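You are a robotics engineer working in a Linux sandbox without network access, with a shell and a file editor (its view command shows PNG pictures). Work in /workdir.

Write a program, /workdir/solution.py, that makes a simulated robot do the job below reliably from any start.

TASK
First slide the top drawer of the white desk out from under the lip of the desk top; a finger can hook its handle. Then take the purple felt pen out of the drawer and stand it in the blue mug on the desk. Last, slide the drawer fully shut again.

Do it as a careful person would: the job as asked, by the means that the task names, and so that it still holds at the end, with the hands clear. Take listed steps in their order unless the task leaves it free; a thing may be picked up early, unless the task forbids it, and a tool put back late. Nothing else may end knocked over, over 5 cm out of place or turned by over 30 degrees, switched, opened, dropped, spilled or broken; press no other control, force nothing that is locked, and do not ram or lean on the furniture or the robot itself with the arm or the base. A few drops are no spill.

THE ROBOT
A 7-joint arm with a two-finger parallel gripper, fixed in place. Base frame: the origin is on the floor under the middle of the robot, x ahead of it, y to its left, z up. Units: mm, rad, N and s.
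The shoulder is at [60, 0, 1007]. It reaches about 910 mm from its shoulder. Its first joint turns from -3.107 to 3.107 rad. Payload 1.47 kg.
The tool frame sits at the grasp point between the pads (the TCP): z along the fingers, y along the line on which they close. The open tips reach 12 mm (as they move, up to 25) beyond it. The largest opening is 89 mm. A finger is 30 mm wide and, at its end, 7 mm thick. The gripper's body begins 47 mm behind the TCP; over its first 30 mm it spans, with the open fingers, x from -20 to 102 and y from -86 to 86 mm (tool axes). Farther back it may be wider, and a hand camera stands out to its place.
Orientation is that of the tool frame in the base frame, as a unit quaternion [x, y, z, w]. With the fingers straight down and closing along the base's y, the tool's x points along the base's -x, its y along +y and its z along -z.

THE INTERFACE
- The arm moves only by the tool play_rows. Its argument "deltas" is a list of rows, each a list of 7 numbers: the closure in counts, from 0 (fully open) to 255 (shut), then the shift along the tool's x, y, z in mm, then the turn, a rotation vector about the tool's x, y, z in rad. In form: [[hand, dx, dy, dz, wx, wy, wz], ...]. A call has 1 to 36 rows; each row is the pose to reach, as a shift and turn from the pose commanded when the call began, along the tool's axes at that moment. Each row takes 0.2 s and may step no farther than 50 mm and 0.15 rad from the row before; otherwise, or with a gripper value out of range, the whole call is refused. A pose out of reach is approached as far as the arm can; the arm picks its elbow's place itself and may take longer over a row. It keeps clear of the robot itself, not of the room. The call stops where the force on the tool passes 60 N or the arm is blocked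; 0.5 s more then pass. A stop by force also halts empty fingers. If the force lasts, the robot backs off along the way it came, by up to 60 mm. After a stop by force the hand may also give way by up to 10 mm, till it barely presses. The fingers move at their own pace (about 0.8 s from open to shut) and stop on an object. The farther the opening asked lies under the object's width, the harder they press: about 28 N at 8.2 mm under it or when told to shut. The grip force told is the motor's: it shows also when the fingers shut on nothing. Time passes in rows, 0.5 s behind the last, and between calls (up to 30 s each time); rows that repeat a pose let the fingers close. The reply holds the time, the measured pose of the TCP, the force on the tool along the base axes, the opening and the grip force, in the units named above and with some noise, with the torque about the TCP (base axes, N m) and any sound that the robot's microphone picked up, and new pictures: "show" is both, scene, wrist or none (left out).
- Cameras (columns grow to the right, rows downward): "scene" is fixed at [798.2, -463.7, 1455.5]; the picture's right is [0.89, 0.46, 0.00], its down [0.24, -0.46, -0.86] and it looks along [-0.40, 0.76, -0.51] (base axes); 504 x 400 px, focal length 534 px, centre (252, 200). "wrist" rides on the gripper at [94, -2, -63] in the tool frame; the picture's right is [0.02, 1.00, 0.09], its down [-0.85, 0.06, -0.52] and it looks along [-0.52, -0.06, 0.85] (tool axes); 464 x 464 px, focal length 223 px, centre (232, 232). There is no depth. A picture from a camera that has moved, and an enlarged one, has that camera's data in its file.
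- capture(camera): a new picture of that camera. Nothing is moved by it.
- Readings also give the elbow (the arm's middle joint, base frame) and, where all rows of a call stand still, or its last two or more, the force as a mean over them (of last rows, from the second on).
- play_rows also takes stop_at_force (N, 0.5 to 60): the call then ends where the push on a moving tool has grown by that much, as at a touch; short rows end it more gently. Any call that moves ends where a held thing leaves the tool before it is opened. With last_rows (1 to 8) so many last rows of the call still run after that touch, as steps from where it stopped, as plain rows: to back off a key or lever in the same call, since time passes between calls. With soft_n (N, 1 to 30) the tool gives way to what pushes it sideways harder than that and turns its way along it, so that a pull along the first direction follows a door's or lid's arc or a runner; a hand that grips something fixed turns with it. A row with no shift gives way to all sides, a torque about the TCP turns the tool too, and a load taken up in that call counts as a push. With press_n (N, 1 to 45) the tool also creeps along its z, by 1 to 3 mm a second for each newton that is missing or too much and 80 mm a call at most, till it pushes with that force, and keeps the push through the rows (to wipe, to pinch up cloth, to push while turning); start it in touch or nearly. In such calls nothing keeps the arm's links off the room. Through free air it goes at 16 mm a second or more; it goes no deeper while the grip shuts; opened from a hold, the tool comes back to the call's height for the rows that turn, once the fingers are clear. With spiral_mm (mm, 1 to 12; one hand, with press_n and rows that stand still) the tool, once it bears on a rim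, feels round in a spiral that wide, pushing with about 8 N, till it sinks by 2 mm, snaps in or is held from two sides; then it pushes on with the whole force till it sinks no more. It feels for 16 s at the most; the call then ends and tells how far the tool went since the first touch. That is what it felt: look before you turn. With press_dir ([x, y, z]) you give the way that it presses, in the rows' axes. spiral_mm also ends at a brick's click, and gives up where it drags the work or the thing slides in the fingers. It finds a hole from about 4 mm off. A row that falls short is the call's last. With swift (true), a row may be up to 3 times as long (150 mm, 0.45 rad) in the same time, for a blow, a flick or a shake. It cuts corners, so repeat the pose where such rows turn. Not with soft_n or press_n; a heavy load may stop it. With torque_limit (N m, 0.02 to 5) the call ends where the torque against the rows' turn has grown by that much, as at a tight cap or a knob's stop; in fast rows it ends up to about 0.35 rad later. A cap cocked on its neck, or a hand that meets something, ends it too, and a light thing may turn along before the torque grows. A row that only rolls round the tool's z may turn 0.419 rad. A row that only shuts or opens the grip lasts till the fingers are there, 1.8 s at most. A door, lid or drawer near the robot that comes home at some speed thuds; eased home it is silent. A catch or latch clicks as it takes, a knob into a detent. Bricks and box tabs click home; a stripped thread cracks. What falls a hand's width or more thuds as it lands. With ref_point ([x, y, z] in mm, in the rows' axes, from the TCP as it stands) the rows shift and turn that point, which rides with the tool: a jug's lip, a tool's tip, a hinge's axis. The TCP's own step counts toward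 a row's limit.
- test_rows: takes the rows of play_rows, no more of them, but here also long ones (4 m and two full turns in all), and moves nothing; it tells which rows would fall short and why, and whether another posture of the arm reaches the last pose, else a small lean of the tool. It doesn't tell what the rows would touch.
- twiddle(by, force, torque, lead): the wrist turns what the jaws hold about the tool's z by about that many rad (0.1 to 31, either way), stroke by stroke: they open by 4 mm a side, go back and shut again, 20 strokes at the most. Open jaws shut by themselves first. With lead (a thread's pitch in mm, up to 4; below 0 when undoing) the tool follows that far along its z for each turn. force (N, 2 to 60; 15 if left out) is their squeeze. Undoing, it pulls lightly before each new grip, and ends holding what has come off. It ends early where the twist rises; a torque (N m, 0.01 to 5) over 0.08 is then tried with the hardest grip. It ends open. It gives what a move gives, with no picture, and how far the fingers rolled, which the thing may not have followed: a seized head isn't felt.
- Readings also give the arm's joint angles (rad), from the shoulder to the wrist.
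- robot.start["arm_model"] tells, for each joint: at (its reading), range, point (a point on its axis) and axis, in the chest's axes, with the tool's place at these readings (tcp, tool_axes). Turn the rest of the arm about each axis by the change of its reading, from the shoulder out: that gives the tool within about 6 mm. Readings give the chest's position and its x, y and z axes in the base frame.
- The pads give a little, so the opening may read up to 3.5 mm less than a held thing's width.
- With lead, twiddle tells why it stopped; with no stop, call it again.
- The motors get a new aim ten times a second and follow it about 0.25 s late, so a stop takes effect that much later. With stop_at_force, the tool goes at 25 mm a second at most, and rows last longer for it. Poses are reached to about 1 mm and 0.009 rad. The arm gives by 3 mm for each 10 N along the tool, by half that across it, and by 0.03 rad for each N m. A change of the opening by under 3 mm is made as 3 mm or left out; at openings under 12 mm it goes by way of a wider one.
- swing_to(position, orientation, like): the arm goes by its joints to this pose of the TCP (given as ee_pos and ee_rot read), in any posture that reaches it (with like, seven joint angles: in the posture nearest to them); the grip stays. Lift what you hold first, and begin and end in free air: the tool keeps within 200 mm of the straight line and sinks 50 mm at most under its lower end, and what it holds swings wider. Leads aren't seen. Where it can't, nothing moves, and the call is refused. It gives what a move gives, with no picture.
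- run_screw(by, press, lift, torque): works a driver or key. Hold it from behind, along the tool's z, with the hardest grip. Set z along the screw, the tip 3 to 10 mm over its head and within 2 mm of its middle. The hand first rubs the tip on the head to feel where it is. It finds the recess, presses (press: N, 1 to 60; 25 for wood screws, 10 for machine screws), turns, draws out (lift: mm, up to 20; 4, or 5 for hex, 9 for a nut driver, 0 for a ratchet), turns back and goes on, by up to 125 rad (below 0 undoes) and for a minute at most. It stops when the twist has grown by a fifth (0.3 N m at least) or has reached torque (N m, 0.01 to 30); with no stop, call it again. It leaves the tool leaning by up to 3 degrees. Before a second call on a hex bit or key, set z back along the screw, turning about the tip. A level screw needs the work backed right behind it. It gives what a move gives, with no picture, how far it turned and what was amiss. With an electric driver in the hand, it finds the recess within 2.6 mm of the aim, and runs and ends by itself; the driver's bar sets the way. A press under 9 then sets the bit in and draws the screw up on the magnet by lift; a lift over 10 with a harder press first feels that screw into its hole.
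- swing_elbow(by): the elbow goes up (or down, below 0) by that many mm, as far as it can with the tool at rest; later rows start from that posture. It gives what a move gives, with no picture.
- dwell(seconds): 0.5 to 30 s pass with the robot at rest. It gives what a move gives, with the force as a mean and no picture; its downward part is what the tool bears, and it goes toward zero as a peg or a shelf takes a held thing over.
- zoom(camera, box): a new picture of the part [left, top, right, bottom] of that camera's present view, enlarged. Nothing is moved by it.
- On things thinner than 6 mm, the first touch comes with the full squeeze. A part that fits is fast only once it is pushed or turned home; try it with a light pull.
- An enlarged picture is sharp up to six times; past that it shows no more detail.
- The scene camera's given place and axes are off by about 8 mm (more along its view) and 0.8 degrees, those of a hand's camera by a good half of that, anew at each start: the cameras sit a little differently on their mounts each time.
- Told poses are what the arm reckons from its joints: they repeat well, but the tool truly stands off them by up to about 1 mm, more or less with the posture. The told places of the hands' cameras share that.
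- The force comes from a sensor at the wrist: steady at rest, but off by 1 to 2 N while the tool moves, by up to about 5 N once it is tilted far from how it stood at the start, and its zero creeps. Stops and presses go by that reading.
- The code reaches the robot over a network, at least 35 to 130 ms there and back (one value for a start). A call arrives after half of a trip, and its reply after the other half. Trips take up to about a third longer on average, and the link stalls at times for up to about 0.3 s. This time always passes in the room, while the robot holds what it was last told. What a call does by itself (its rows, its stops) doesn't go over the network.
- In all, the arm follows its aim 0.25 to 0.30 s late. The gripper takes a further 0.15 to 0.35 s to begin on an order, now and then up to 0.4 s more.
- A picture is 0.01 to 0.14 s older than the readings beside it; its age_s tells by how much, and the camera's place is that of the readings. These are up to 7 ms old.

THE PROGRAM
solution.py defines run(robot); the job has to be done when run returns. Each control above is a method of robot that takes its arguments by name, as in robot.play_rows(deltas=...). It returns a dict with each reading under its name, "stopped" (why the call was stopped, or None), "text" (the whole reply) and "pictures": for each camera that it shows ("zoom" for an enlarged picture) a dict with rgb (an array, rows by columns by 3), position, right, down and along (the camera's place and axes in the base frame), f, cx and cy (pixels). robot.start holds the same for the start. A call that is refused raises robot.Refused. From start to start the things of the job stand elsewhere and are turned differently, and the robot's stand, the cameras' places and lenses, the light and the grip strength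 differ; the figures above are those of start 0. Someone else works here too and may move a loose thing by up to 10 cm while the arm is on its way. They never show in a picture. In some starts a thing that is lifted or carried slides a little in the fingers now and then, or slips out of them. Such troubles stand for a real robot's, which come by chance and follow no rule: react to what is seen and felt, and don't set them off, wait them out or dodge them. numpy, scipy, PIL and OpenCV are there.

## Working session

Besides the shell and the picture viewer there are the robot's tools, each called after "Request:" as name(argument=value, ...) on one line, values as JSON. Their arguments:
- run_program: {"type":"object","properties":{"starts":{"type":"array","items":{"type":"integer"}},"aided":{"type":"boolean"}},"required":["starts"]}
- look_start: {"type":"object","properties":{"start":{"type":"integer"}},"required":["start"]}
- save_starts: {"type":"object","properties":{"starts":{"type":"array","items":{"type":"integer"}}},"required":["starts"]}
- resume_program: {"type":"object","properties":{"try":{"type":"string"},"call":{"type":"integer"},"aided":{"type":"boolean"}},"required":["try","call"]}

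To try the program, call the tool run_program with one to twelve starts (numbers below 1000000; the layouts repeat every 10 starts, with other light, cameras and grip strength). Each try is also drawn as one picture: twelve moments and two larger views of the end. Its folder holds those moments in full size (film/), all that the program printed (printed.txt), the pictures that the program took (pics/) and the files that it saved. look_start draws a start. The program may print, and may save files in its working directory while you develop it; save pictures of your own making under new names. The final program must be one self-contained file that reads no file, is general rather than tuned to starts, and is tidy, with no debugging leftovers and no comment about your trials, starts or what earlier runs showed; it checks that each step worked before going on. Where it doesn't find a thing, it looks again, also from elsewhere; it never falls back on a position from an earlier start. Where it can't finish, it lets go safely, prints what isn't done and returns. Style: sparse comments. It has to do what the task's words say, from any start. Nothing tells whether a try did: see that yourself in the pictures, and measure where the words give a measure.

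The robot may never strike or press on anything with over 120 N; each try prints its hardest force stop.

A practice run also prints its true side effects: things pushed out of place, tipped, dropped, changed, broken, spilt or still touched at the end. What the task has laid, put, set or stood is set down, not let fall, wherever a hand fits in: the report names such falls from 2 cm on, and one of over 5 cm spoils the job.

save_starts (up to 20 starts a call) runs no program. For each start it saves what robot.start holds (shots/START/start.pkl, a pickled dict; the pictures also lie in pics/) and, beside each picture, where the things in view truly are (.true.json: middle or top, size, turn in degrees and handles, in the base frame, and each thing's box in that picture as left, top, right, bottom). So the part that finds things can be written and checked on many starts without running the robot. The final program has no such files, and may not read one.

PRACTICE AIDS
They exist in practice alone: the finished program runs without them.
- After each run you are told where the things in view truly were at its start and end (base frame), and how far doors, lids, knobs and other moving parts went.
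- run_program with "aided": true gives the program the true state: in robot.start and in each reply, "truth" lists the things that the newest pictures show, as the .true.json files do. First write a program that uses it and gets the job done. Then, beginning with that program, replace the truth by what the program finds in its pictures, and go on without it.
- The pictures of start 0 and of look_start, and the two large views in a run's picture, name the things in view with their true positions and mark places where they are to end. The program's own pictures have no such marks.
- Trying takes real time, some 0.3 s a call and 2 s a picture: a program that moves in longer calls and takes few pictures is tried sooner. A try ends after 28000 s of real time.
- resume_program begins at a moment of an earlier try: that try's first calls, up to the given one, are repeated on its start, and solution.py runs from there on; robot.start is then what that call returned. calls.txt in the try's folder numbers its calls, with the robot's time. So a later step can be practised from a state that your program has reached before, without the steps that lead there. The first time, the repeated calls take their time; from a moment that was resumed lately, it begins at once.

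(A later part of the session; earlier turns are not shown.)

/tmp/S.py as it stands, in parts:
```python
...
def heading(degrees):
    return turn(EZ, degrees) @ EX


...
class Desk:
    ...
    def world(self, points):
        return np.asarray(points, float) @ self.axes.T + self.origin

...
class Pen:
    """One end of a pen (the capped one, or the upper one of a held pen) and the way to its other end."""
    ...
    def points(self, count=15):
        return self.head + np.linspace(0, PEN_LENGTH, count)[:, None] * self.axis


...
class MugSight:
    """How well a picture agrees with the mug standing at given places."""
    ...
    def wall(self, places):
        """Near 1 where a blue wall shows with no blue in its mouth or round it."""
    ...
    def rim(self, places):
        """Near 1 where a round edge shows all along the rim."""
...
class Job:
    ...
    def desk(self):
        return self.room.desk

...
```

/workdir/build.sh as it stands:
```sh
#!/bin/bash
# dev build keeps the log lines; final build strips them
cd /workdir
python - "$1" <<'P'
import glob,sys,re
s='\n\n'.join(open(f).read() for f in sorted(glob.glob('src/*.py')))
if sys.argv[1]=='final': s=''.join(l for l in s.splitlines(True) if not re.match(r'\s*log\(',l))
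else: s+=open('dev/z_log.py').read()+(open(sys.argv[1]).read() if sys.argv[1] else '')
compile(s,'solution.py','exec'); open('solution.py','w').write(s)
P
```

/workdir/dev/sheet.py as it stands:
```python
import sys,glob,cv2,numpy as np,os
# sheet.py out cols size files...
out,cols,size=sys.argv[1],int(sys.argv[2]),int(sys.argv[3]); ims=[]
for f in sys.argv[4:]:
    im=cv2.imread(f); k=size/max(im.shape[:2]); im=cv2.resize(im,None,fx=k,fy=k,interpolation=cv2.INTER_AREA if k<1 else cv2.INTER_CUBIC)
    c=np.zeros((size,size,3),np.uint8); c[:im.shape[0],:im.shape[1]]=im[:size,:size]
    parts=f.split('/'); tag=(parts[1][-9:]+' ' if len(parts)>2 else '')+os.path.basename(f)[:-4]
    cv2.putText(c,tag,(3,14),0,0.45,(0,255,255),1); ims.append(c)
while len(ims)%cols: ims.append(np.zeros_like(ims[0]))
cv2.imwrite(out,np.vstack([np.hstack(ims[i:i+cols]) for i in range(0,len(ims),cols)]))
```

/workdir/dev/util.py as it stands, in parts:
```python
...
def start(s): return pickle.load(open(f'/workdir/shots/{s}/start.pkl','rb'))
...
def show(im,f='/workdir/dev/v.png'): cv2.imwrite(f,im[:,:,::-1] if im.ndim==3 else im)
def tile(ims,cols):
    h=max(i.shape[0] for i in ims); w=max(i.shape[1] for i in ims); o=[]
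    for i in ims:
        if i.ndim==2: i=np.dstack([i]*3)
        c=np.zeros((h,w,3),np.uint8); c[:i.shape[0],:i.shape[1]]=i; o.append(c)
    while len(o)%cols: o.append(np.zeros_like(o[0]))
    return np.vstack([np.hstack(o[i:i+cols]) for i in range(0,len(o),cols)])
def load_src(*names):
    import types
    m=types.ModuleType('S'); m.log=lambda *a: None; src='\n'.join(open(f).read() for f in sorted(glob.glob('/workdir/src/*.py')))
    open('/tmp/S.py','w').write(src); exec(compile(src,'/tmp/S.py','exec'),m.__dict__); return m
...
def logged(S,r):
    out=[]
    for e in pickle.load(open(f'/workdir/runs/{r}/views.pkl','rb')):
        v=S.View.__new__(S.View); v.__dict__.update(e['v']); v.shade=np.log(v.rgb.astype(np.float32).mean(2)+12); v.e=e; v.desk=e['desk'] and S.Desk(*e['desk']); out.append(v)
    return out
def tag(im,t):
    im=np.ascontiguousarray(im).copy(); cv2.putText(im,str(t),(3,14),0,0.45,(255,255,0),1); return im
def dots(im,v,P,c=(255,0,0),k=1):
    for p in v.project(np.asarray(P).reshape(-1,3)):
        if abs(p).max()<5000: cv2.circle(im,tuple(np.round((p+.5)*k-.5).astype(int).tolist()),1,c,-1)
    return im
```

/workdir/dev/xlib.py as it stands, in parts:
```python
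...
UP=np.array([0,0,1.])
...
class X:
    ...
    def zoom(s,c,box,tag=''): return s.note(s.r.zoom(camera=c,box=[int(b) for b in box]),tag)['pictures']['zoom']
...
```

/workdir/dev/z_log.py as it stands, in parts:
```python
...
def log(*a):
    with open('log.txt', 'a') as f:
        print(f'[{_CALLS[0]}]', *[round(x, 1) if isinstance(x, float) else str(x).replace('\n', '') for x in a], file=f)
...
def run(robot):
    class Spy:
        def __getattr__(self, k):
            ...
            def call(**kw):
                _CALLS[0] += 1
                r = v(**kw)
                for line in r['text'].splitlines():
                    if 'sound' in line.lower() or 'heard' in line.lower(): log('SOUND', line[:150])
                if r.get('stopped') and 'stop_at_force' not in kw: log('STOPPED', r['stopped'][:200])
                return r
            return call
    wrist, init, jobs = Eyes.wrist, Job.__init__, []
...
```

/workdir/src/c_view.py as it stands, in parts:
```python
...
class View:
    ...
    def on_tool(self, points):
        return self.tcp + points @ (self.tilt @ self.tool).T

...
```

```bash
cd /workdir && for s in 0 1 2 3 4 5 6 7 8 9; do echo == $s; cat runs/013_start$s/log.txt | grep -v "pull \|^ \|seat\|hover\|low 0\| cap " | sed 's/q=array([^)]*), //; s/np.float64//g; s/array//g; s/namespace//' | cut -c1-200; done
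```

```text
== 0
[24] desk [498.9 421.4 758.3] -43.1 -0.2 [719.7 344.2 758.3]
[49] pen [[ -30.6  -71.4 -230.5] [  97.9  -27.  -230.5]] (option=([ 1, 29, 12,  0,  1]), aside=([-23.9, -25.5,  63. ]), top=([-23.9, -25.5, 268. ]), clear=(19.69283147002819))
[53] again [[-1.9  0.1  0. ] [-1.5 -1.   0. ]]
[60] floor True [0.3 0.5 1.2] 24.1 [-0.1  0.3  0.7]
[61] gripped 11.2 [0.  0.4 0.4]
[68] insertion [719.8 345.7 758.3] (above=([724.2, 350.1, 977.8]), pos=([720. , 345.8, 865.8]), drop=(0.0), cost=(-0.5281834961281963))
[72] down False [-0.4  0.1  7.4] [ 1.   0.8 -0.2]
[73] down True [-0.1  0.2  3.1] [1.3 1.1 0.6] 11.2
[84] purple at [ 22.3  28.1 107.1]
[91] push 332.1 [ -1.5 -23.    4.3]
[92] push 45.4 [ -6.1 -22.7  10. ]
[93] push 22.0 [ -5.9 -23.3  10.4]
[94] home 5.8 [ -6.2 -22.9  11.4]
[95] home 1.0 [ -6.5 -22.8  11.5]
[96] SOUND heard: thud
[96] home -2.0 [ -7.4 -26.6  12.8]
[97] home -2.0 [ -9.2 -38.   17.5]
[106] measured -1.0
== 1
[24] desk [527.3 413.2 766.5] -39.2 45.7 [658.7 410.2 766.5]
[48] pen [[  78.6  -95.6 -230.5] [  25.6   29.7 -230.5]] (option=([ 1, 29, 12,  0,  1]), aside=([-75.8, -93. ,  63. ]), top=([-75.8, -93. , 268. ]), clear=(29.147543998383874))
[52] again [[-0.8 -1.6  0. ] [-1.5 -1.9  0. ]]
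[59] floor True [0.2 0.1 1.9] 23.9 [0.5 0.6 0.1]
[60] gripped 11.2 [0.4 0.6 0.2]
[75] insertion [657.7 411.2 766.5] (above=([659.3, 417.3, 986. ]), pos=([657.7, 411.5, 874. ]), drop=(0.0), cost=(-0.5637402059563325))
[79] down False [0.2 0.3 7.9] [ 0.9  1.8 -2.6]
[80] down True [0.5 0.5 0.4] [ 1.4  2.1 -1.8] 11.2
[91] purple at [ 15.3  32.8 105.6]
[97] push 349.6 [ -1.9 -23.5   2.7]
[98] push 45.5 [ -4.9 -23.5   9.7]
[99] push 22.7 [ -5.3 -23.6   8.5]
[100] home 7.5 [ -5.1 -23.3   8.4]
[101] SOUND heard: thud
[101] home 0.6 [ -5.1 -23.6   7.9]
[102] home -0.3 [ -6.  -30.9  10.9]
[110] measured 1.0
== 2
[24] desk [560.2 139.5 755.2] -48.7 -0.4 [666.8 142.1 755.2]
[47] pen [[   0.5 -241.5 -230.5] [-129.2 -200.6 -230.5]] (option=([ 1, 29, 12,  4,  1]), aside=([26.3, 23.1, 63. ]), top=([ 26.3,  23.1, 268. ]), clear=(5.790766026791914))
[51] again [[ 2.7 -1.3  0. ] [ 2.9 -0.6  0. ]]
[58] floor True [0.3 0.2 1.6] 24.4 [-0.3 -0.2  0.6]
[60] floor True [0.2 0.2 1.3] 15.1 [-0.5 -0.1  0.7]
[61] gripped 11.1 [-0.4 -0.2  0.1]
[68] insertion [666.8 140.8 755.2] (above=([671.2, 143.4, 975.1]), pos=([666. , 140.4, 863.1]), drop=(0.0), cost=(-0.5779892290347014))
[76] down False [ 0.2 -0.2  7.9] [-0.8  0.4 -0.7]
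[77] down True [0.6 0.  2.1] [-0.9  0.6  0. ] 11.1
[88] purple at [ 29.1  22.6 106. ]
[94] push 296.0 [-1.5 -9.3  0.4]
[95] push 39.5 [-0.2 -9.3  2.5]
[96] push 16.4 [-0.1 -8.9  2.8]
[97] home 1.4 [-1.  -9.2  3.6]
[98] home 0.4 [ -1.2 -16.5   6.3]
[107] measured -0.5
== 3
[24] desk [249.5 504.7 750.8] 0.5 70.3 [292.  680.1 750.8]
[45] pen [[ -54.6 -188.9 -230.5] [-176.7 -129.  -230.5]] (option=([ 1, 29, 12,  8,  1]), aside=([39.7, 35.3, 63. ]), top=([ 39.7,  35.3, 268. ]), clear=(3.150960928058538))
[49] again [[ 0.4 -0.2  0. ] [ 0.3 -0.3  0. ]]
[56] floor True [0.7 0.3 1.1] 24.5 [ 0.3 -0.7  0.4]
[58] floor True [0.5 0.1 0.6] 15.6 [ 0.2 -0.5  0.3]
[59] gripped 11.3 [ 0.1 -0.3  0.4]
[66] insertion [292.  680.1 750.8] (above=([304.3, 700.9, 968.1]), pos=([286.1, 686.4, 868.5]), drop=(12.384098013704488), cost=(0.95865008508914))
[71] down False [0.2 0.1 7.8] [-0.9 -0.4 -1. ]
[72] down False [-0.1 -0.  -2.1] [-1.   0.3 -0.4] 11.3
[83] purple at [ 33.6  12.9 107. ]
[90] push 225.5 [-0.4 -0.3 -0.2]
[91] push 33.9 [-0.1  0.1  0.1]
[92] push 11.7 [-0.3 -0.5 -0.3]
[93] home 0.9 [-0.1 -0.3  0.1]
[94] home -0.6 [-0.9 -6.9  2. ]
[95] home -0.9 [ -2.2 -15.2   5.5]
[104] measured -1.0
== 4
[24] desk [559.3  48.3 763.9] -82.9 30.1 [ 835.3 -143.3  763.9]
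[47] pen [[ -90.9  -71.2 -230.5] [  36.1 -119.7 -230.5]] (option=([ 1,  7, 12,  0,  1]), aside=([-34.7,  -4.3,  63. ]), top=([-34.7,  -4.3, 268. ]), clear=(17.09593133169217))
[51] again [[-0.7 -0.2  0. ] [-0.5  0.2  0. ]]
[58] floor True [ 0.2 -0.3  1.6] 24.0 [ 0.  -0.2  0.7]
[59] gripped 11.2 [-0.3 -0.2  0.6]
[66] insertion [ 834.3 -142.3  763.9] (above=([ 862.3, -134.8, 1001.7]), pos=([ 843.2, -139.9,  889.7]), drop=(0.0), cost=(-0.329597551425087))
[70] down False [-0.2  0.3  7.8] [-2.5 -2.   1.1]
[71] down True [-0.1  0.3  7.8] [-2.3 -2.1  1.7] 11.2
[82] purple at [ 32.6  14.1 107.6]
[89] push 226.5 [ 0.1 -5.4  0.8]
[90] push 37.3 [-0.8 -5.1  1.7]
[91] push 14.7 [-0.5 -5.5  1.9]
[92] home 0.9 [ 0.1 -5.6  2. ]
[93] home -0.2 [ -1.4 -14.9   6.2]
[102] measured -1.5
== 5
[24] desk [495.1  93.2 752.5] -4.6 36.7 [761.8 410.7 752.5]
[48] pen [[ 185.4 -201.9 -230.5] [  49.4 -199.5 -230.5]] (option=([ 0,  7, 22,  0,  1]), aside=([-39.9,   3.2,  63. ]), top=([-39.9,   3.2, 268. ]), clear=(30.614210902401624))
[52] again [[-1.2 -0.3  0. ] [-1.2 -0.6  0. ]]
[59] floor True [-0.3  0.1  2.1] 24.4 [-0.3 -0.1  0.2]
[60] gripped 11.2 [-0.4 -0.1  0.2]
[68] insertion [763.8 410.7 752.5] (above=([775.8, 414. , 998.1]), pos=([770. , 412.4, 886.1]), drop=(0.0), cost=(-0.6169517328206993))
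[73] down False [-0.2 -0.3  7.7] [-0.4  0.1  0.6]
[74] down True [ 0.1 -0.1  2.5] [-0.3  0.1  1.3] 11.2
[91] purple at [181.8  96.6  68.9]
[91] purple at [141.4  61.1 138.5]
[91] purple at [171.9 104.7  45.4]
[112] pen [[421.5 457.3   5.5] [506.9 563.2   5.5]] None
[112] Traceback (most recent call last):  File "solution.py", line 1412, in run    _run(Spy())    ~~~~^^^^^^^  File "solution.py", line 1377, in run    job.move_pen()    ~~~~~~~~~~~~^^  File "solution
== 6
[24] desk [ 473.2 -229.3  750.4] -91.1 51.0 [ 788.6 -425.6  750.4]
[46] pen [[ -17.4  -22.1 -230.5] [-141.8  -77.  -230.5]] (option=([ 1, 18,  0, -8, -1]), aside=([-70.8, -38.6,  63. ]), top=([-70.8, -38.6, 268. ]), clear=(7.295329328985261))
[50] again [[-0.9 -0.3  0. ] [-0.7 -0.7  0. ]]
[57] floor True [-0.3  0.1  1.3] 24.2 [-0.4  0.   0.2]
[59] floor True [ 0.2 -0.1  0.7] 14.8 [-0.4  0.3  0.1]
[60] gripped 11.7 [-0.2  0.1  0.4]
[68] insertion [ 786.4 -425.4  750.4] (above=([ 783.1, -419.7,  975.4]), pos=([ 780.1, -414.5,  863.4]), drop=(0.0), cost=(-0.42944735958162905))
[74] down False [ 0.2 -0.2  8.8] [-0.2 -0.1 -0.2]
[75] down True [ 0.   0.2 -0.1] [-0.1  0.1  0.5] 11.3
[86] purple at [ 14.5 -33.9 118.9]
[93] push 260.8 [-1.7 -9.9  0.4]
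[94] push 40.0 [-0.8 -9.8  3.9]
[95] push 16.2 [-1.1 -9.2  3.3]
[96] home 1.9 [ -1.9 -10.    4.2]
[97] SOUND heard: thud
[97] home -0.3 [ -2.2 -16.1   6.3]
[98] home -0.4 [ -3.9 -25.    9.9]
[107] measured -1.0
== 7
[24] desk [482.2 298.3 769. ] 5.2 -0.2 [645.6 580.8 769. ]
[49] pen [[ -81.4 -283.5 -230.5] [  -0.3 -174.3 -230.5]] (option=([ 0,  7, 12,  0, -1]), aside=([ 0.,  0., 63.]), top=([  0.,   0., 268.]), clear=(30.9167934026259))
[53] again [[-0.6 -1.1  0. ] [-0.3 -1.3  0. ]]
[60] floor True [0.1 0.1 0.8] 23.6 [ 0.2  0.2 -0.2]
[61] gripped 11.2 [ 0.3  0.1 -0.2]
[68] insertion [646.3 580.8 769. ] (above=([ 649.5,  592.7, 1009.7]), pos=([648. , 586.9, 897.7]), drop=(0.0), cost=(-0.7625))
[74] down False [0.  0.4 8.6] [-0.3  0.1  0.4]
[75] down True [ 0.3 -0.  -0.1] [ 0.5 -0.1  1.1] 11.2
[89] purple at [  -1.2 -142.5  244.2]
[89] purple at [-1.3 -2.5 46.9]
[96] push 357.8 [  1.3 -20.   -5.4]
[97] push 49.1 [ -8.5 -20.6   4.3]
[98] push 25.7 [ -7.9 -20.7   5.1]
[99] home 11.2 [ -8.5 -20.5   5.8]
[100] home 0.8 [ -8.6 -20.8   5.5]
[101] home 0.7 [ -8.1 -25.7   4.6]
[109] measured 1.0
== 8
[24] desk [ 407.3 -229.3  756. ] -45.8 0.1 [ 808.5 -171.4  756. ]
[49] pen [[  43.8 -166.9 -230.5] [ 177.3 -140.8 -230.5]] (option=([ 1,  7, 12,  0, -1]), aside=([-53. ,   4.3,  63. ]), top=([-53. ,   4.3, 268. ]), clear=(30.91679340262033))
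[53] again [[ 0.6  0.7  0. ] [ 0.8 -0.5  0. ]]
[60] floor True [-0.1 -0.5  1.5] 24.4 [-0.4 -0.2  0. ]
[61] gripped 11.1 [-0.2 -0.1 -0.1]
[69] insertion [ 806.5 -170.4  756. ] (above=([ 812.6, -181. ,  996.7]), pos=([ 809.6, -175.8,  884.7]), drop=(0.0), cost=(-0.7625))
[74] down False [-0.1  0.4  8.1] [ 0.1 -0.3 -0.7]
[75] down True [-0.1  0.1 -0.7] [-0.1 -0.2  0.5] 11.1
[86] purple at [ 13.7 -34.  107.6]
[93] push 339.4 [ 0.3 -0.8 -0.4]
[94] push 34.5 [ 0.  -0.6 -0.5]
[95] push 11.9 [ 0.3 -1.4 -0.5]
[96] home 1.3 [ 0.7 -1.7 -0.5]
[97] home 1.3 [-1.7 -7.9  0.4]
[105] measured 1.0
== 9
[24] desk [ 516.7 -267.4  760.2] -93.7 -0.1 [ 570.3 -396.1  760.2]
[49] pen [[  -2.5  -33.3 -230.5] [ 129.9  -64.2 -230.5]] (option=([ 0, 29, 12, -4,  1]), aside=([-32.4,  42.2,  63. ]), top=([-32.4,  42.2, 268. ]), clear=(13.483978474272902))
[53] again [[0.6 0.1 0. ] [0.7 0.3 0. ]]
[60] floor True [ 0.2 -0.2  1.4] 24.5 [0.2 0.  0.1]
[62] floor True [ 0.2 -0.5  1.3] 15.1 [0.1 0.2 0.1]
[63] gripped 11.2 [ 0.6  0.2 -0.2]
[70] insertion [ 570.3 -397.1  760.2] (above=([ 575.2, -398.5,  980. ]), pos=([ 569.4, -396.9,  868. ]), drop=(0.0), cost=(-0.5779892290347538))
[76] down False [-0.7 -0.2  8. ] [ 0.  -0.1 -0.4]
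[77] down True [0.2 0.  2.8] [0.1 0.  0.1] 11.2
[88] purple at [-12.9   4.5  40.1]
[94] push 307.5 [ 0.5 -1.6 -0.5]
[95] push 34.3 [-0.3 -0.3 -0.1]
[96] push 11.7 [ 0.6 -1.4 -0.9]
[97] home 1.6 [-1.1 -1.7 -0.3]
[98] home 0.7 [-1.9 -7.8  2.2]
[107] measured 0.5
```

View /workdir/runs/013_start4/film.png

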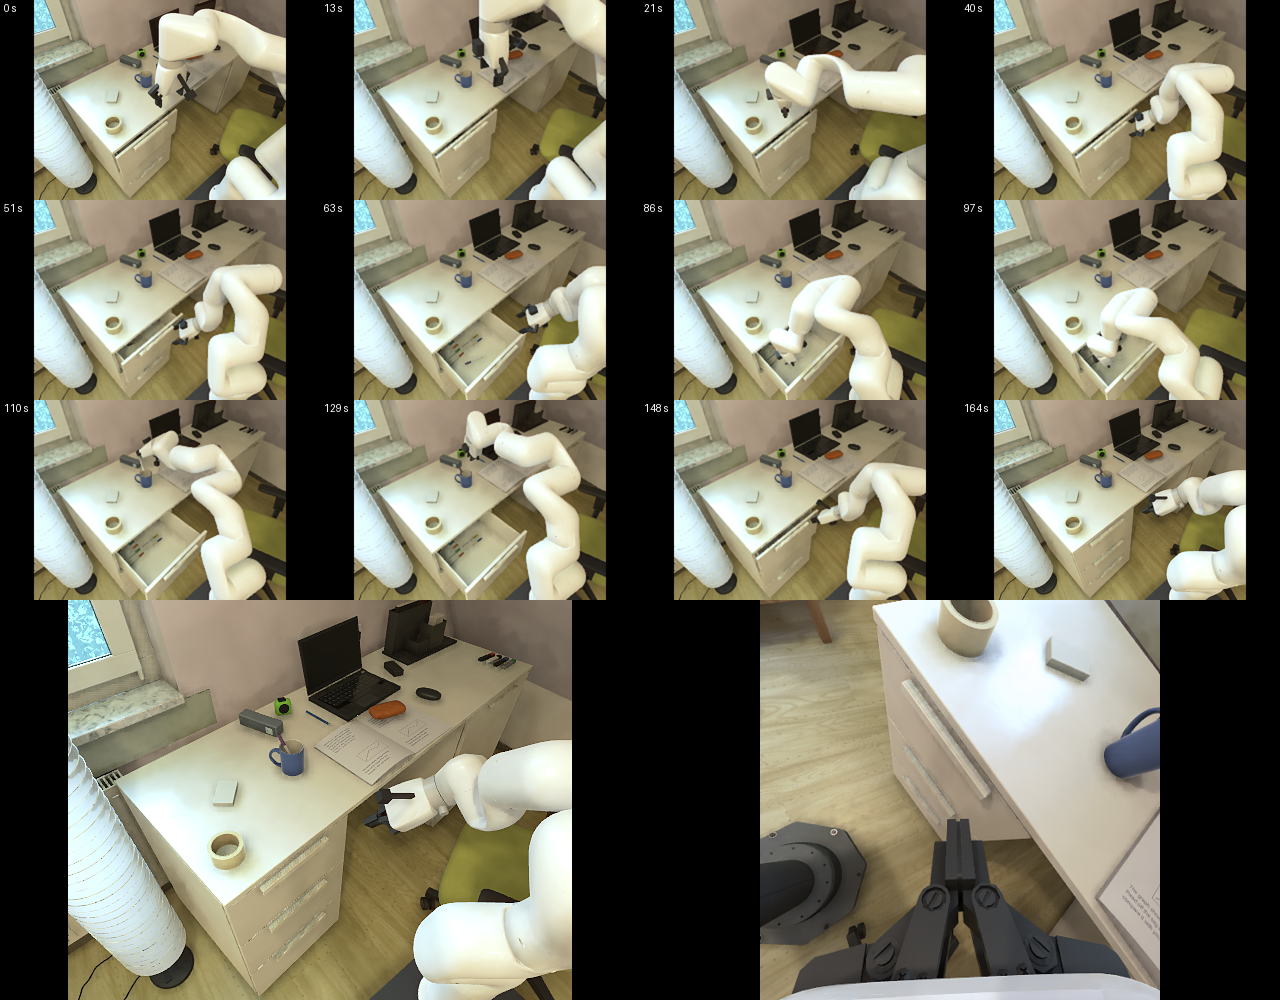

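```bash
cd /workdir && cat > /tmp/t.py <<'E'
import sys; sys.path.insert(0,'/workdir/dev')
from util import *
S=load_src()
ims=[]
for s in (4,6,0,5):
    V=logged(S,f'013_start{s}')
    for v in V:
        if 'measure_opening' in v.e['by'] or (s==5 and 'pen_stands_in_mug' in v.e['by']) : ims.append(tag(v.rgb,f"{s} {v.e['call']}"))
    if s==5:
        v=V[-1]; ims.append(dots(tag(v.rgb,f"{s} {v.e['call']}"),v,v.desk.world([[421.5,457.3,5.5],[506.9,563.2,5.5]])))
show(tile(ims,4),'/workdir/dev/v2.png')
E
python /tmp/t.py
```

```text
(no output)
```

View /workdir/dev/v2.png

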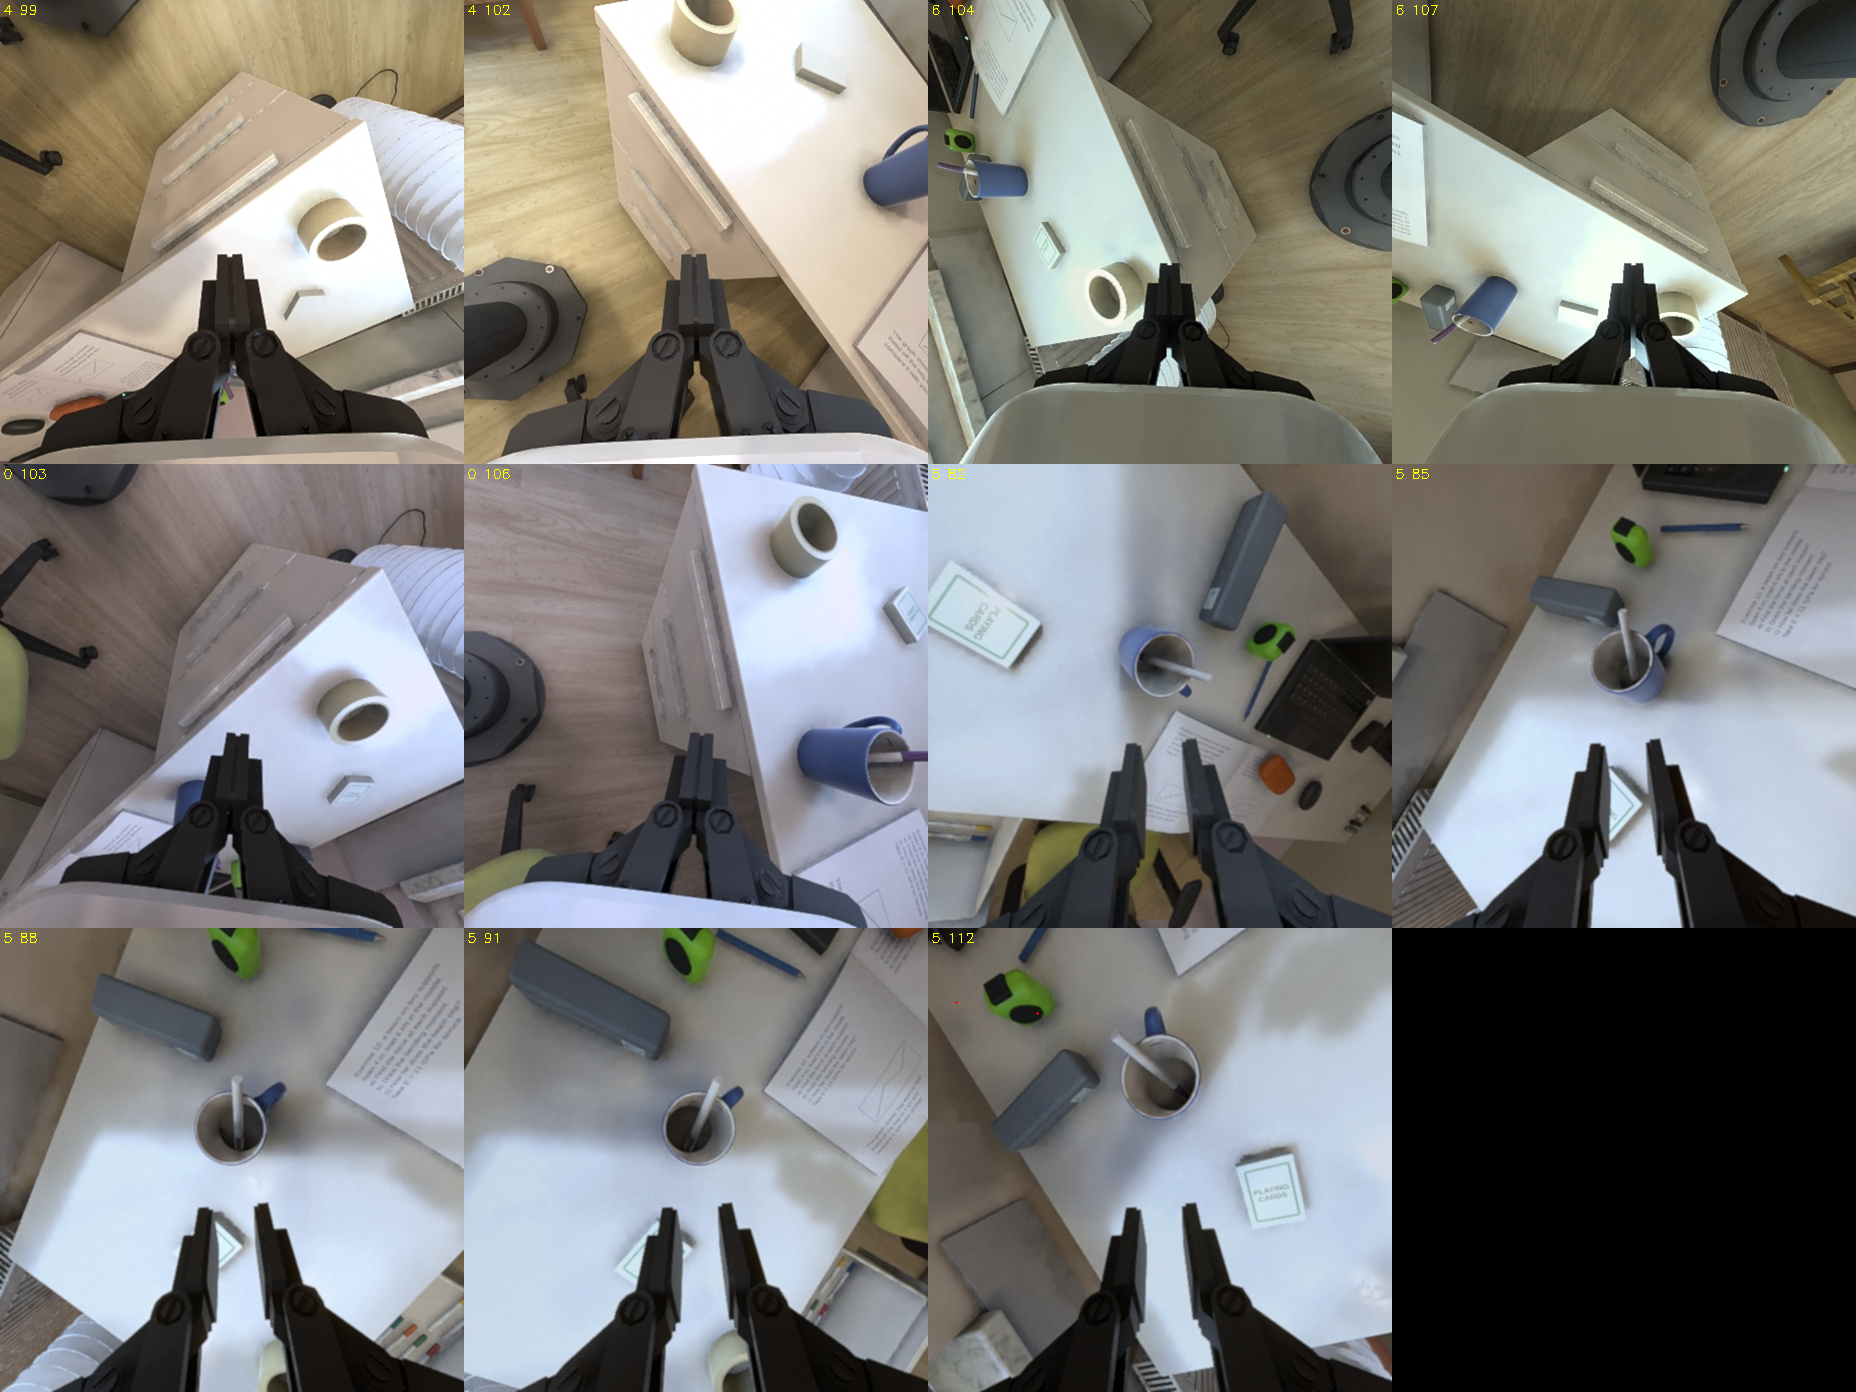

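```bash
cd /workdir && ls runs/013_start4 runs/013_start4/film runs/013_start4/pics | head -90; tail -22 runs/013_start4/calls.txt | cut -c1-220
```

```text
runs/013_start4:
calls.txt
film
film.png
log.txt
pics
printed.txt
solution.py
views.pkl

runs/013_start4/film:
00_0s.png
01_13s.png
02_21s.png
03_40s.png
04_51s.png
05_63s.png
06_86s.png
07_97s.png
08_110s.png
09_129s.png
10_148s.png
11_164s.png

runs/013_start4/pics:
000_scene.json
000_scene.png
000_wrist.json
000_wrist.png
001_wrist.json
001_wrist.png
005_wrist.json
005_wrist.png
009_wrist.json
009_wrist.png
012_wrist.json
012_wrist.png
016_wrist.json
016_wrist.png
017_scene.json
017_scene.png
021_wrist.json
021_wrist.png
024_wrist.json
024_wrist.png
028_wrist.json
028_wrist.png
057_wrist.json
057_wrist.png
062_wrist.json
062_wrist.png
069_wrist.json
069_wrist.png
081_wrist.json
081_wrist.png
085_wrist.json
085_wrist.png
090_wrist.json
090_wrist.png
097_wrist.json
097_wrist.png
101_wrist.json
101_wrist.png
121_wrist.json
121_wrist.png
124_wrist.json
124_wrist.png
81 129.4 s play_rows
82 129.6 s capture
83 131.5 s play_rows
84 136.2 s swing_to
85 137.4 s swing_to
86 139.2 s play_rows
87 140.2 s play_rows
88 141.7 s play_rows
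89 143.7 s play_rows
90 148.1 s play_rows
91 149.9 s play_rows
92 152.5 s play_rows
93 153.9 s play_rows
94 155.5 s play_rows
95 156.7 s play_rows
96 157.8 s swing_to
97 160.1 s swing_to
98 160.9 s play_rows
99 160.9 s capture
100 163.0 s swing_to
101 163.8 s play_rows
102 163.8 s capture
```

View /workdir/runs/013_start0/film.png

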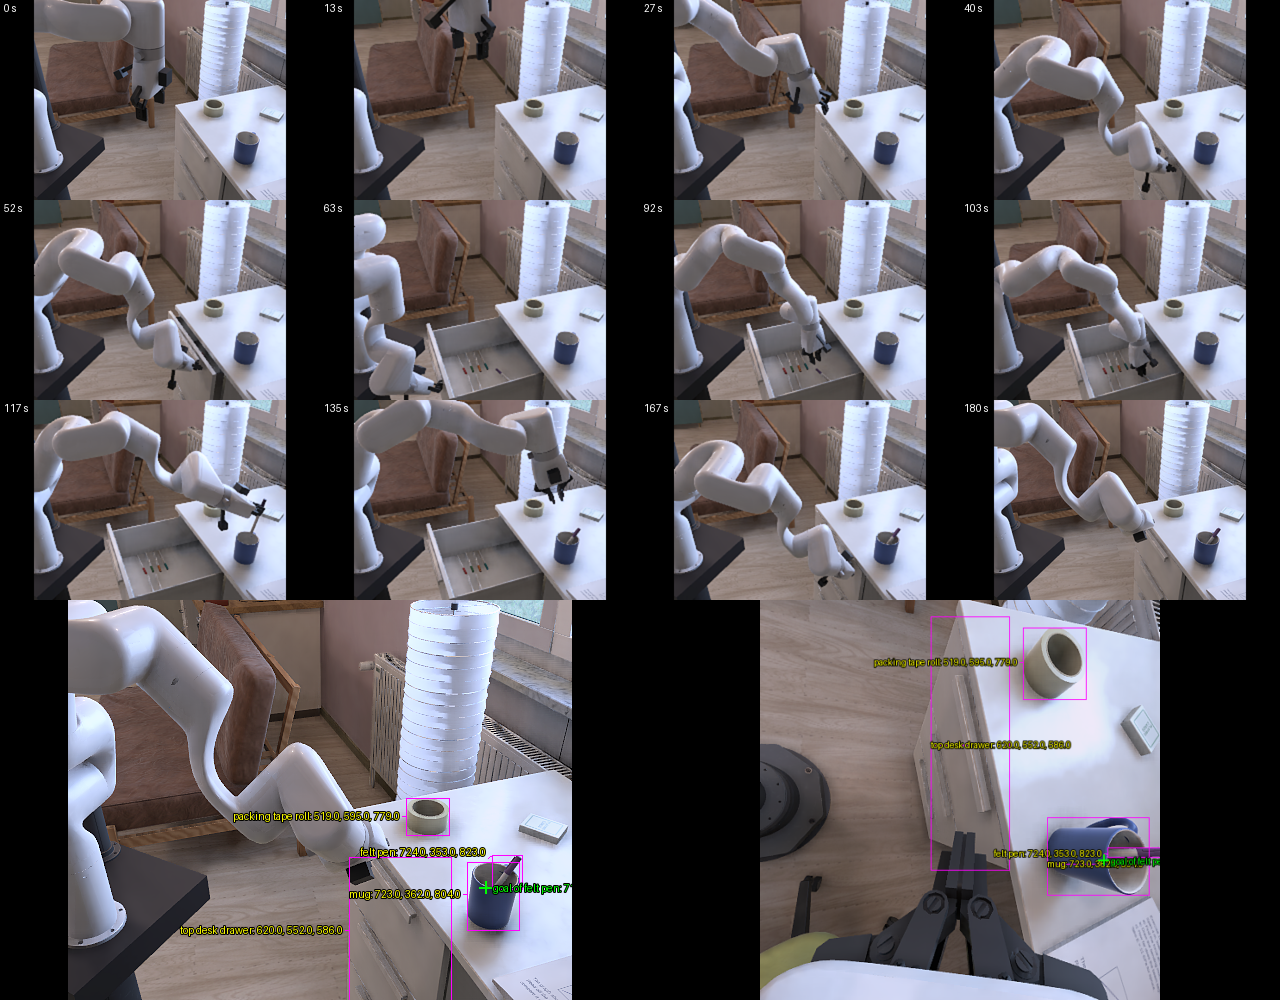

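```bash
cd /workdir && python - <<'E'
f='dev/z_log.py'
s=open(f).read()
s=s.replace("                return r\n","""                if 'truth' in r and k == 'capture':
                    T = r['truth']; T = T.get('things', T) if isinstance(T, dict) else T
                    try: log('TRUTH', len(T), [(t['name'], t.get('now', t.get('centre'))) for t in T if t['name'] in ('top desk drawer', 'mug', 'felt pen', 'felt pen6')])
                    except Exception: log('TRUTH?', str(T)[:300])
                return r
""",1)
open(f,'w').write(s)
E
./build.sh
```

```text
(no output)
```

Request:
run_program(starts=[4,6], aided=true)

```text
start 4: the program ran to its end; ended at 165 s after 102 calls; force stops 0; side effects: none; picture: runs/014_start4/film.png
truly, at the start (base frame, mm): top desk drawer middle [707.0, 66.0, 594.0], slid to 30.2 (shut 0.0, open 374.0); felt pen middle [678.0, 91.0, 534.0], turned 76.0 degrees; mug middle [844.0, -130.0, 812.0], turned 52.0 degrees
truly, at the end (base frame, mm): 
truly, parts that move: top desk drawer slides from 0 (shut) to 374 (open) mm: 30.2 at the start, 30.2 to 247.8 on the way, 225.9 at the end; left chair armrest slides from -30 (shut) to 30 (open) mm: -0.1 at the start, -0.1 to -0.1 on the way, -0.1 at the end

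start 6: the program ran to its end; ended at 172 s after 107 calls; force stops 0; side effects: none; picture: runs/014_start6/film.png
truly, at the start (base frame, mm): top desk drawer middle [601.0, -231.0, 580.0], slid to 50.8 (shut 0.0, open 374.0); felt pen middle [654.0, -154.0, 520.0], turned -67.0 degrees; mug middle [802.0, -432.0, 798.0], turned -22.0 degrees
truly, at the end (base frame, mm): 
truly, parts that move: top desk drawer slides from 0 (shut) to 374 (open) mm: 50.8 at the start, 50.8 to 281.4 on the way, 261.7 at the end
```

```bash
cd /workdir && for s in 4 6; do echo == $s; grep "TRUTH\|push\|home\|measured" runs/014_start$s/log.txt | cut -c1-250; done
```

```text
== 4
[1] TRUTH 3 [('top desk drawer', 30.2), ('felt pen', [678.0, 91.0, 534.0]), ('mug', [844.0, -130.0, 812.0])]
[5] TRUTH 3 [('top desk drawer', 30.2), ('felt pen', [678.0, 91.0, 534.0]), ('mug', [844.0, -130.0, 812.0])]
[8] TRUTH 3 [('top desk drawer', 30.2), ('felt pen', [678.0, 91.0, 534.0]), ('mug', [844.0, -130.0, 812.0])]
[11] TRUTH 3 [('top desk drawer', 30.2), ('felt pen', [678.0, 91.0, 534.0]), ('mug', [844.0, -130.0, 812.0])]
[14] TRUTH 3 [('top desk drawer', 30.2), ('felt pen', [678.0, 91.0, 534.0]), ('mug', [844.0, -130.0, 812.0])]
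[15] TRUTH 3 [('top desk drawer', 30.2), ('felt pen', [678.0, 91.0, 534.0]), ('mug', [844.0, -130.0, 812.0])]
[18] TRUTH 0 []
[21] TRUTH 0 []
[24] TRUTH 0 []
[47] TRUTH 0 []
[51] TRUTH 0 []
[56] TRUTH 0 []
[66] TRUTH 0 []
[69] TRUTH 0 []
[73] TRUTH 0 []
[79] TRUTH 0 []
[82] TRUTH 0 []
[89] push 225.6 [ 1.4 -5.2 -0.2]
[90] push 37.2 [ 0.6 -5.3  1.5]
[91] push 15.1 [ 0.3 -5.3  1.6]
[92] home 0.6 [ 0.1 -5.2  1.7]
[93] home -0.5 [ -0.8 -13.3   5. ]
[99] TRUTH 0 []
[102] TRUTH 0 []
[102] measured -1.5
== 6
[1] TRUTH 3 [('top desk drawer', 50.8), ('felt pen', [654.0, -154.0, 520.0]), ('mug', [802.0, -432.0, 798.0])]
[5] TRUTH 3 [('top desk drawer', 50.8), ('felt pen', [654.0, -154.0, 520.0]), ('mug', [802.0, -432.0, 798.0])]
[8] TRUTH 3 [('top desk drawer', 50.8), ('felt pen', [654.0, -154.0, 520.0]), ('mug', [802.0, -432.0, 798.0])]
[11] TRUTH 3 [('top desk drawer', 50.8), ('felt pen', [654.0, -154.0, 520.0]), ('mug', [802.0, -432.0, 798.0])]
[14] TRUTH 3 [('top desk drawer', 50.8), ('felt pen', [654.0, -154.0, 520.0]), ('mug', [802.0, -432.0, 798.0])]
[15] TRUTH 3 [('top desk drawer', 50.8), ('felt pen', [654.0, -154.0, 520.0]), ('mug', [802.0, -432.0, 798.0])]
[18] TRUTH 0 []
[21] TRUTH 0 []
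[24] TRUTH 0 []
[46] TRUTH 0 []
[50] TRUTH 0 []
[55] TRUTH 0 []
[68] TRUTH 0 []
[73] TRUTH 0 []
[77] TRUTH 0 []
[83] TRUTH 0 []
[86] TRUTH 0 []
[93] push 261.8 [ -1.9 -10.1   0.5]
[94] push 40.5 [ -1.3 -10.1   3.9]
[95] push 16.8 [ -1.6 -10.2   3.8]
[96] home 1.8 [ -2.2 -10.    3.9]
[97] home 0.0 [ -2.4 -16.    6.3]
[98] home 0.0 [ -4.7 -26.4  10.5]
[104] TRUTH 0 []
[107] TRUTH 0 []
[107] measured -0.5
```

```bash
cd /workdir && cat > solution.py <<'E'
def run(robot):
    print(robot.start.get("truth"))
    r = robot.play_rows(deltas=[[255,0,0,0,0,0,0]], show="both")
    print(r.get("truth"))
    robot.zoom(camera="scene", box=[40,170,320,400])
E
```

```text
(no output)
```

Request:
resume_program(try="014_start4", call=101, aided=true)

```text
start 4: the program ran to its end; ended at 165 s after 2 calls; force stops 0; side effects: none; picture: runs/015_start4/film.png
truly, at the start (base frame, mm): top desk drawer middle [707.0, 66.0, 594.0], slid to 30.2 (shut 0.0, open 374.0); felt pen middle [678.0, 91.0, 534.0], turned 76.0 degrees; mug middle [844.0, -130.0, 812.0], turned 52.0 degrees
truly, at the end (base frame, mm): 
truly, parts that move: top desk drawer slides from 0 (shut) to 374 (open) mm: 30.2 at the start, 30.2 to 247.8 on the way, 225.9 at the end; left chair armrest slides from -30 (shut) to 30 (open) mm: -0.1 at the start, -0.1 to -0.1 on the way, -0.1 at the end
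[]
[]
```

```bash
cd /workdir && ./build.sh; ls runs | tail -3; ls runs/015*/pics
```

```text
014_start4
014_start6
015_start4
124_scene.json
124_scene.png
124_wrist.json
124_wrist.png
125_zoom.json
125_zoom.png
```

View /workdir/runs/015_start4/pics/125_zoom.png

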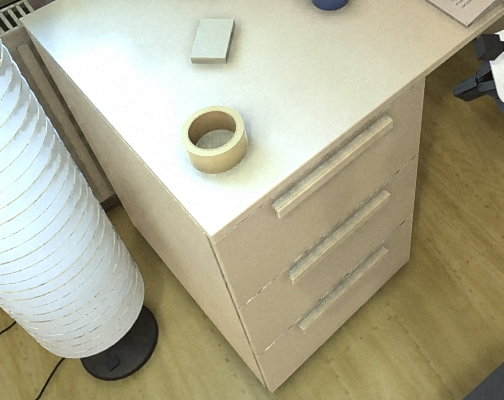

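```bash
cd /workdir && cat runs/015_start4/pics/124_scene.json; echo; cat runs/014_start4/pics/000_scene.json; echo; cat runs/014_start4/pics/017_scene.json; echo; python dev/sheet.py dev/v.png 3 504 runs/014_start4/pics/000_scene.png runs/014_start4/pics/017_scene.png runs/015_start4/pics/124_scene.png runs/014_start6/pics/000_scene.png runs/014_start6/film/10* runs/014_start6/film/11*
```

```text
{"position": [47.4, 360.6, 1593.0], "right": [-0.6167, -0.7872, 0.0], "down": [-0.5751, 0.4506, -0.6829], "along": [0.5375, -0.4211, -0.7305], "f": 370.3, "cx": 252.0, "cy": 200.0, "age_s": 0.092}
{"position": [47.4, 360.6, 1593.0], "right": [-0.6167, -0.7872, 0.0], "down": [-0.5751, 0.4506, -0.6829], "along": [0.5375, -0.4211, -0.7305], "f": 370.3, "cx": 252.0, "cy": 200.0, "age_s": 0.069}
{"position": [47.4, 360.6, 1593.0], "right": [-0.6167, -0.7872, 0.0], "down": [-0.5751, 0.4506, -0.6829], "along": [0.5375, -0.4211, -0.7305], "f": 370.3, "cx": 252.0, "cy": 200.0, "age_s": 0.084}
```

View /workdir/dev/v.png

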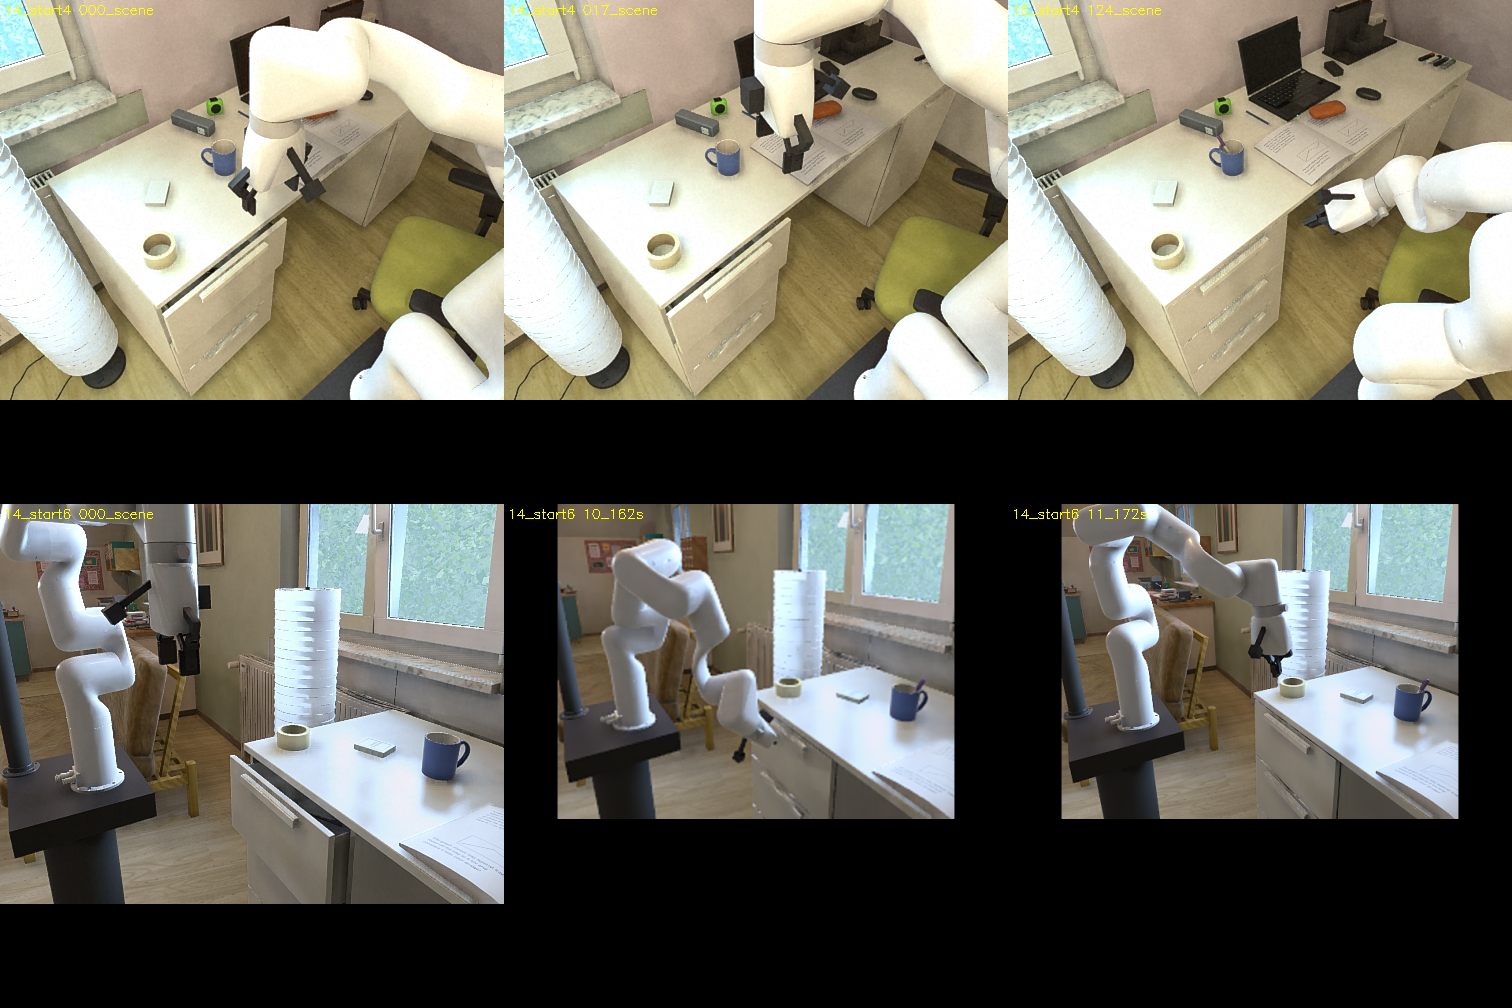

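```bash
cd /workdir && cat > /tmp/t.py <<'E'
import sys; sys.path.insert(0,'/workdir/dev')
from util import *
S=load_src()
ims=[];crops=[]
for s in range(10):
    V=logged(S,f'013_start{s}')
    for v in V:
        if 'lower_into_mug' in v.e['by']:
            m=v.e['mug']; ring=np.array([m+39*S.heading(a)+h*UP for a in range(0,360,15) for h in (95,)])
            im=dots(tag(v.rgb,f"{s} {v.e['call']}"),v,ring); im=dots(im,v,v.on_tool(S.Pen(*v.e['held']).points(8)),(0,255,0))
            g=S.MugSight(v,v.desk); print(s,v.e['call'],g.wall(m[None]).round(2),g.rim(m[None]).round(2))
            ims.append(cv2.resize(im,(360,360),interpolation=cv2.INTER_AREA))
show(tile(ims,4))
E
python /tmp/t.py
```

```text
0 71 [0.] [0.14]
0 75 [-0.36] [0.04]
1 78 [0.1] [0.33]
1 82 [-0.1] [0.08]
2 75 [0.] [0.35]
2 79 [-0.26] [0.03]
3 70 [0.22] [0.16]
3 74 [-0.3] [0.02]
4 69 [0.] [0.]
4 73 [0.08] [-0.03]
5 72 [0.] [0.11]
5 76 [0.12] [-0.05]
6 73 [0.] [0.]
6 77 [0.22] [0.13]
7 73 [0.] [0.16]
7 77 [0.] [0.]
8 73 [0.] [0.16]
8 77 [0.] [0.]
9 75 [0.] [0.07]
9 79 [-0.32] [0.09]
```

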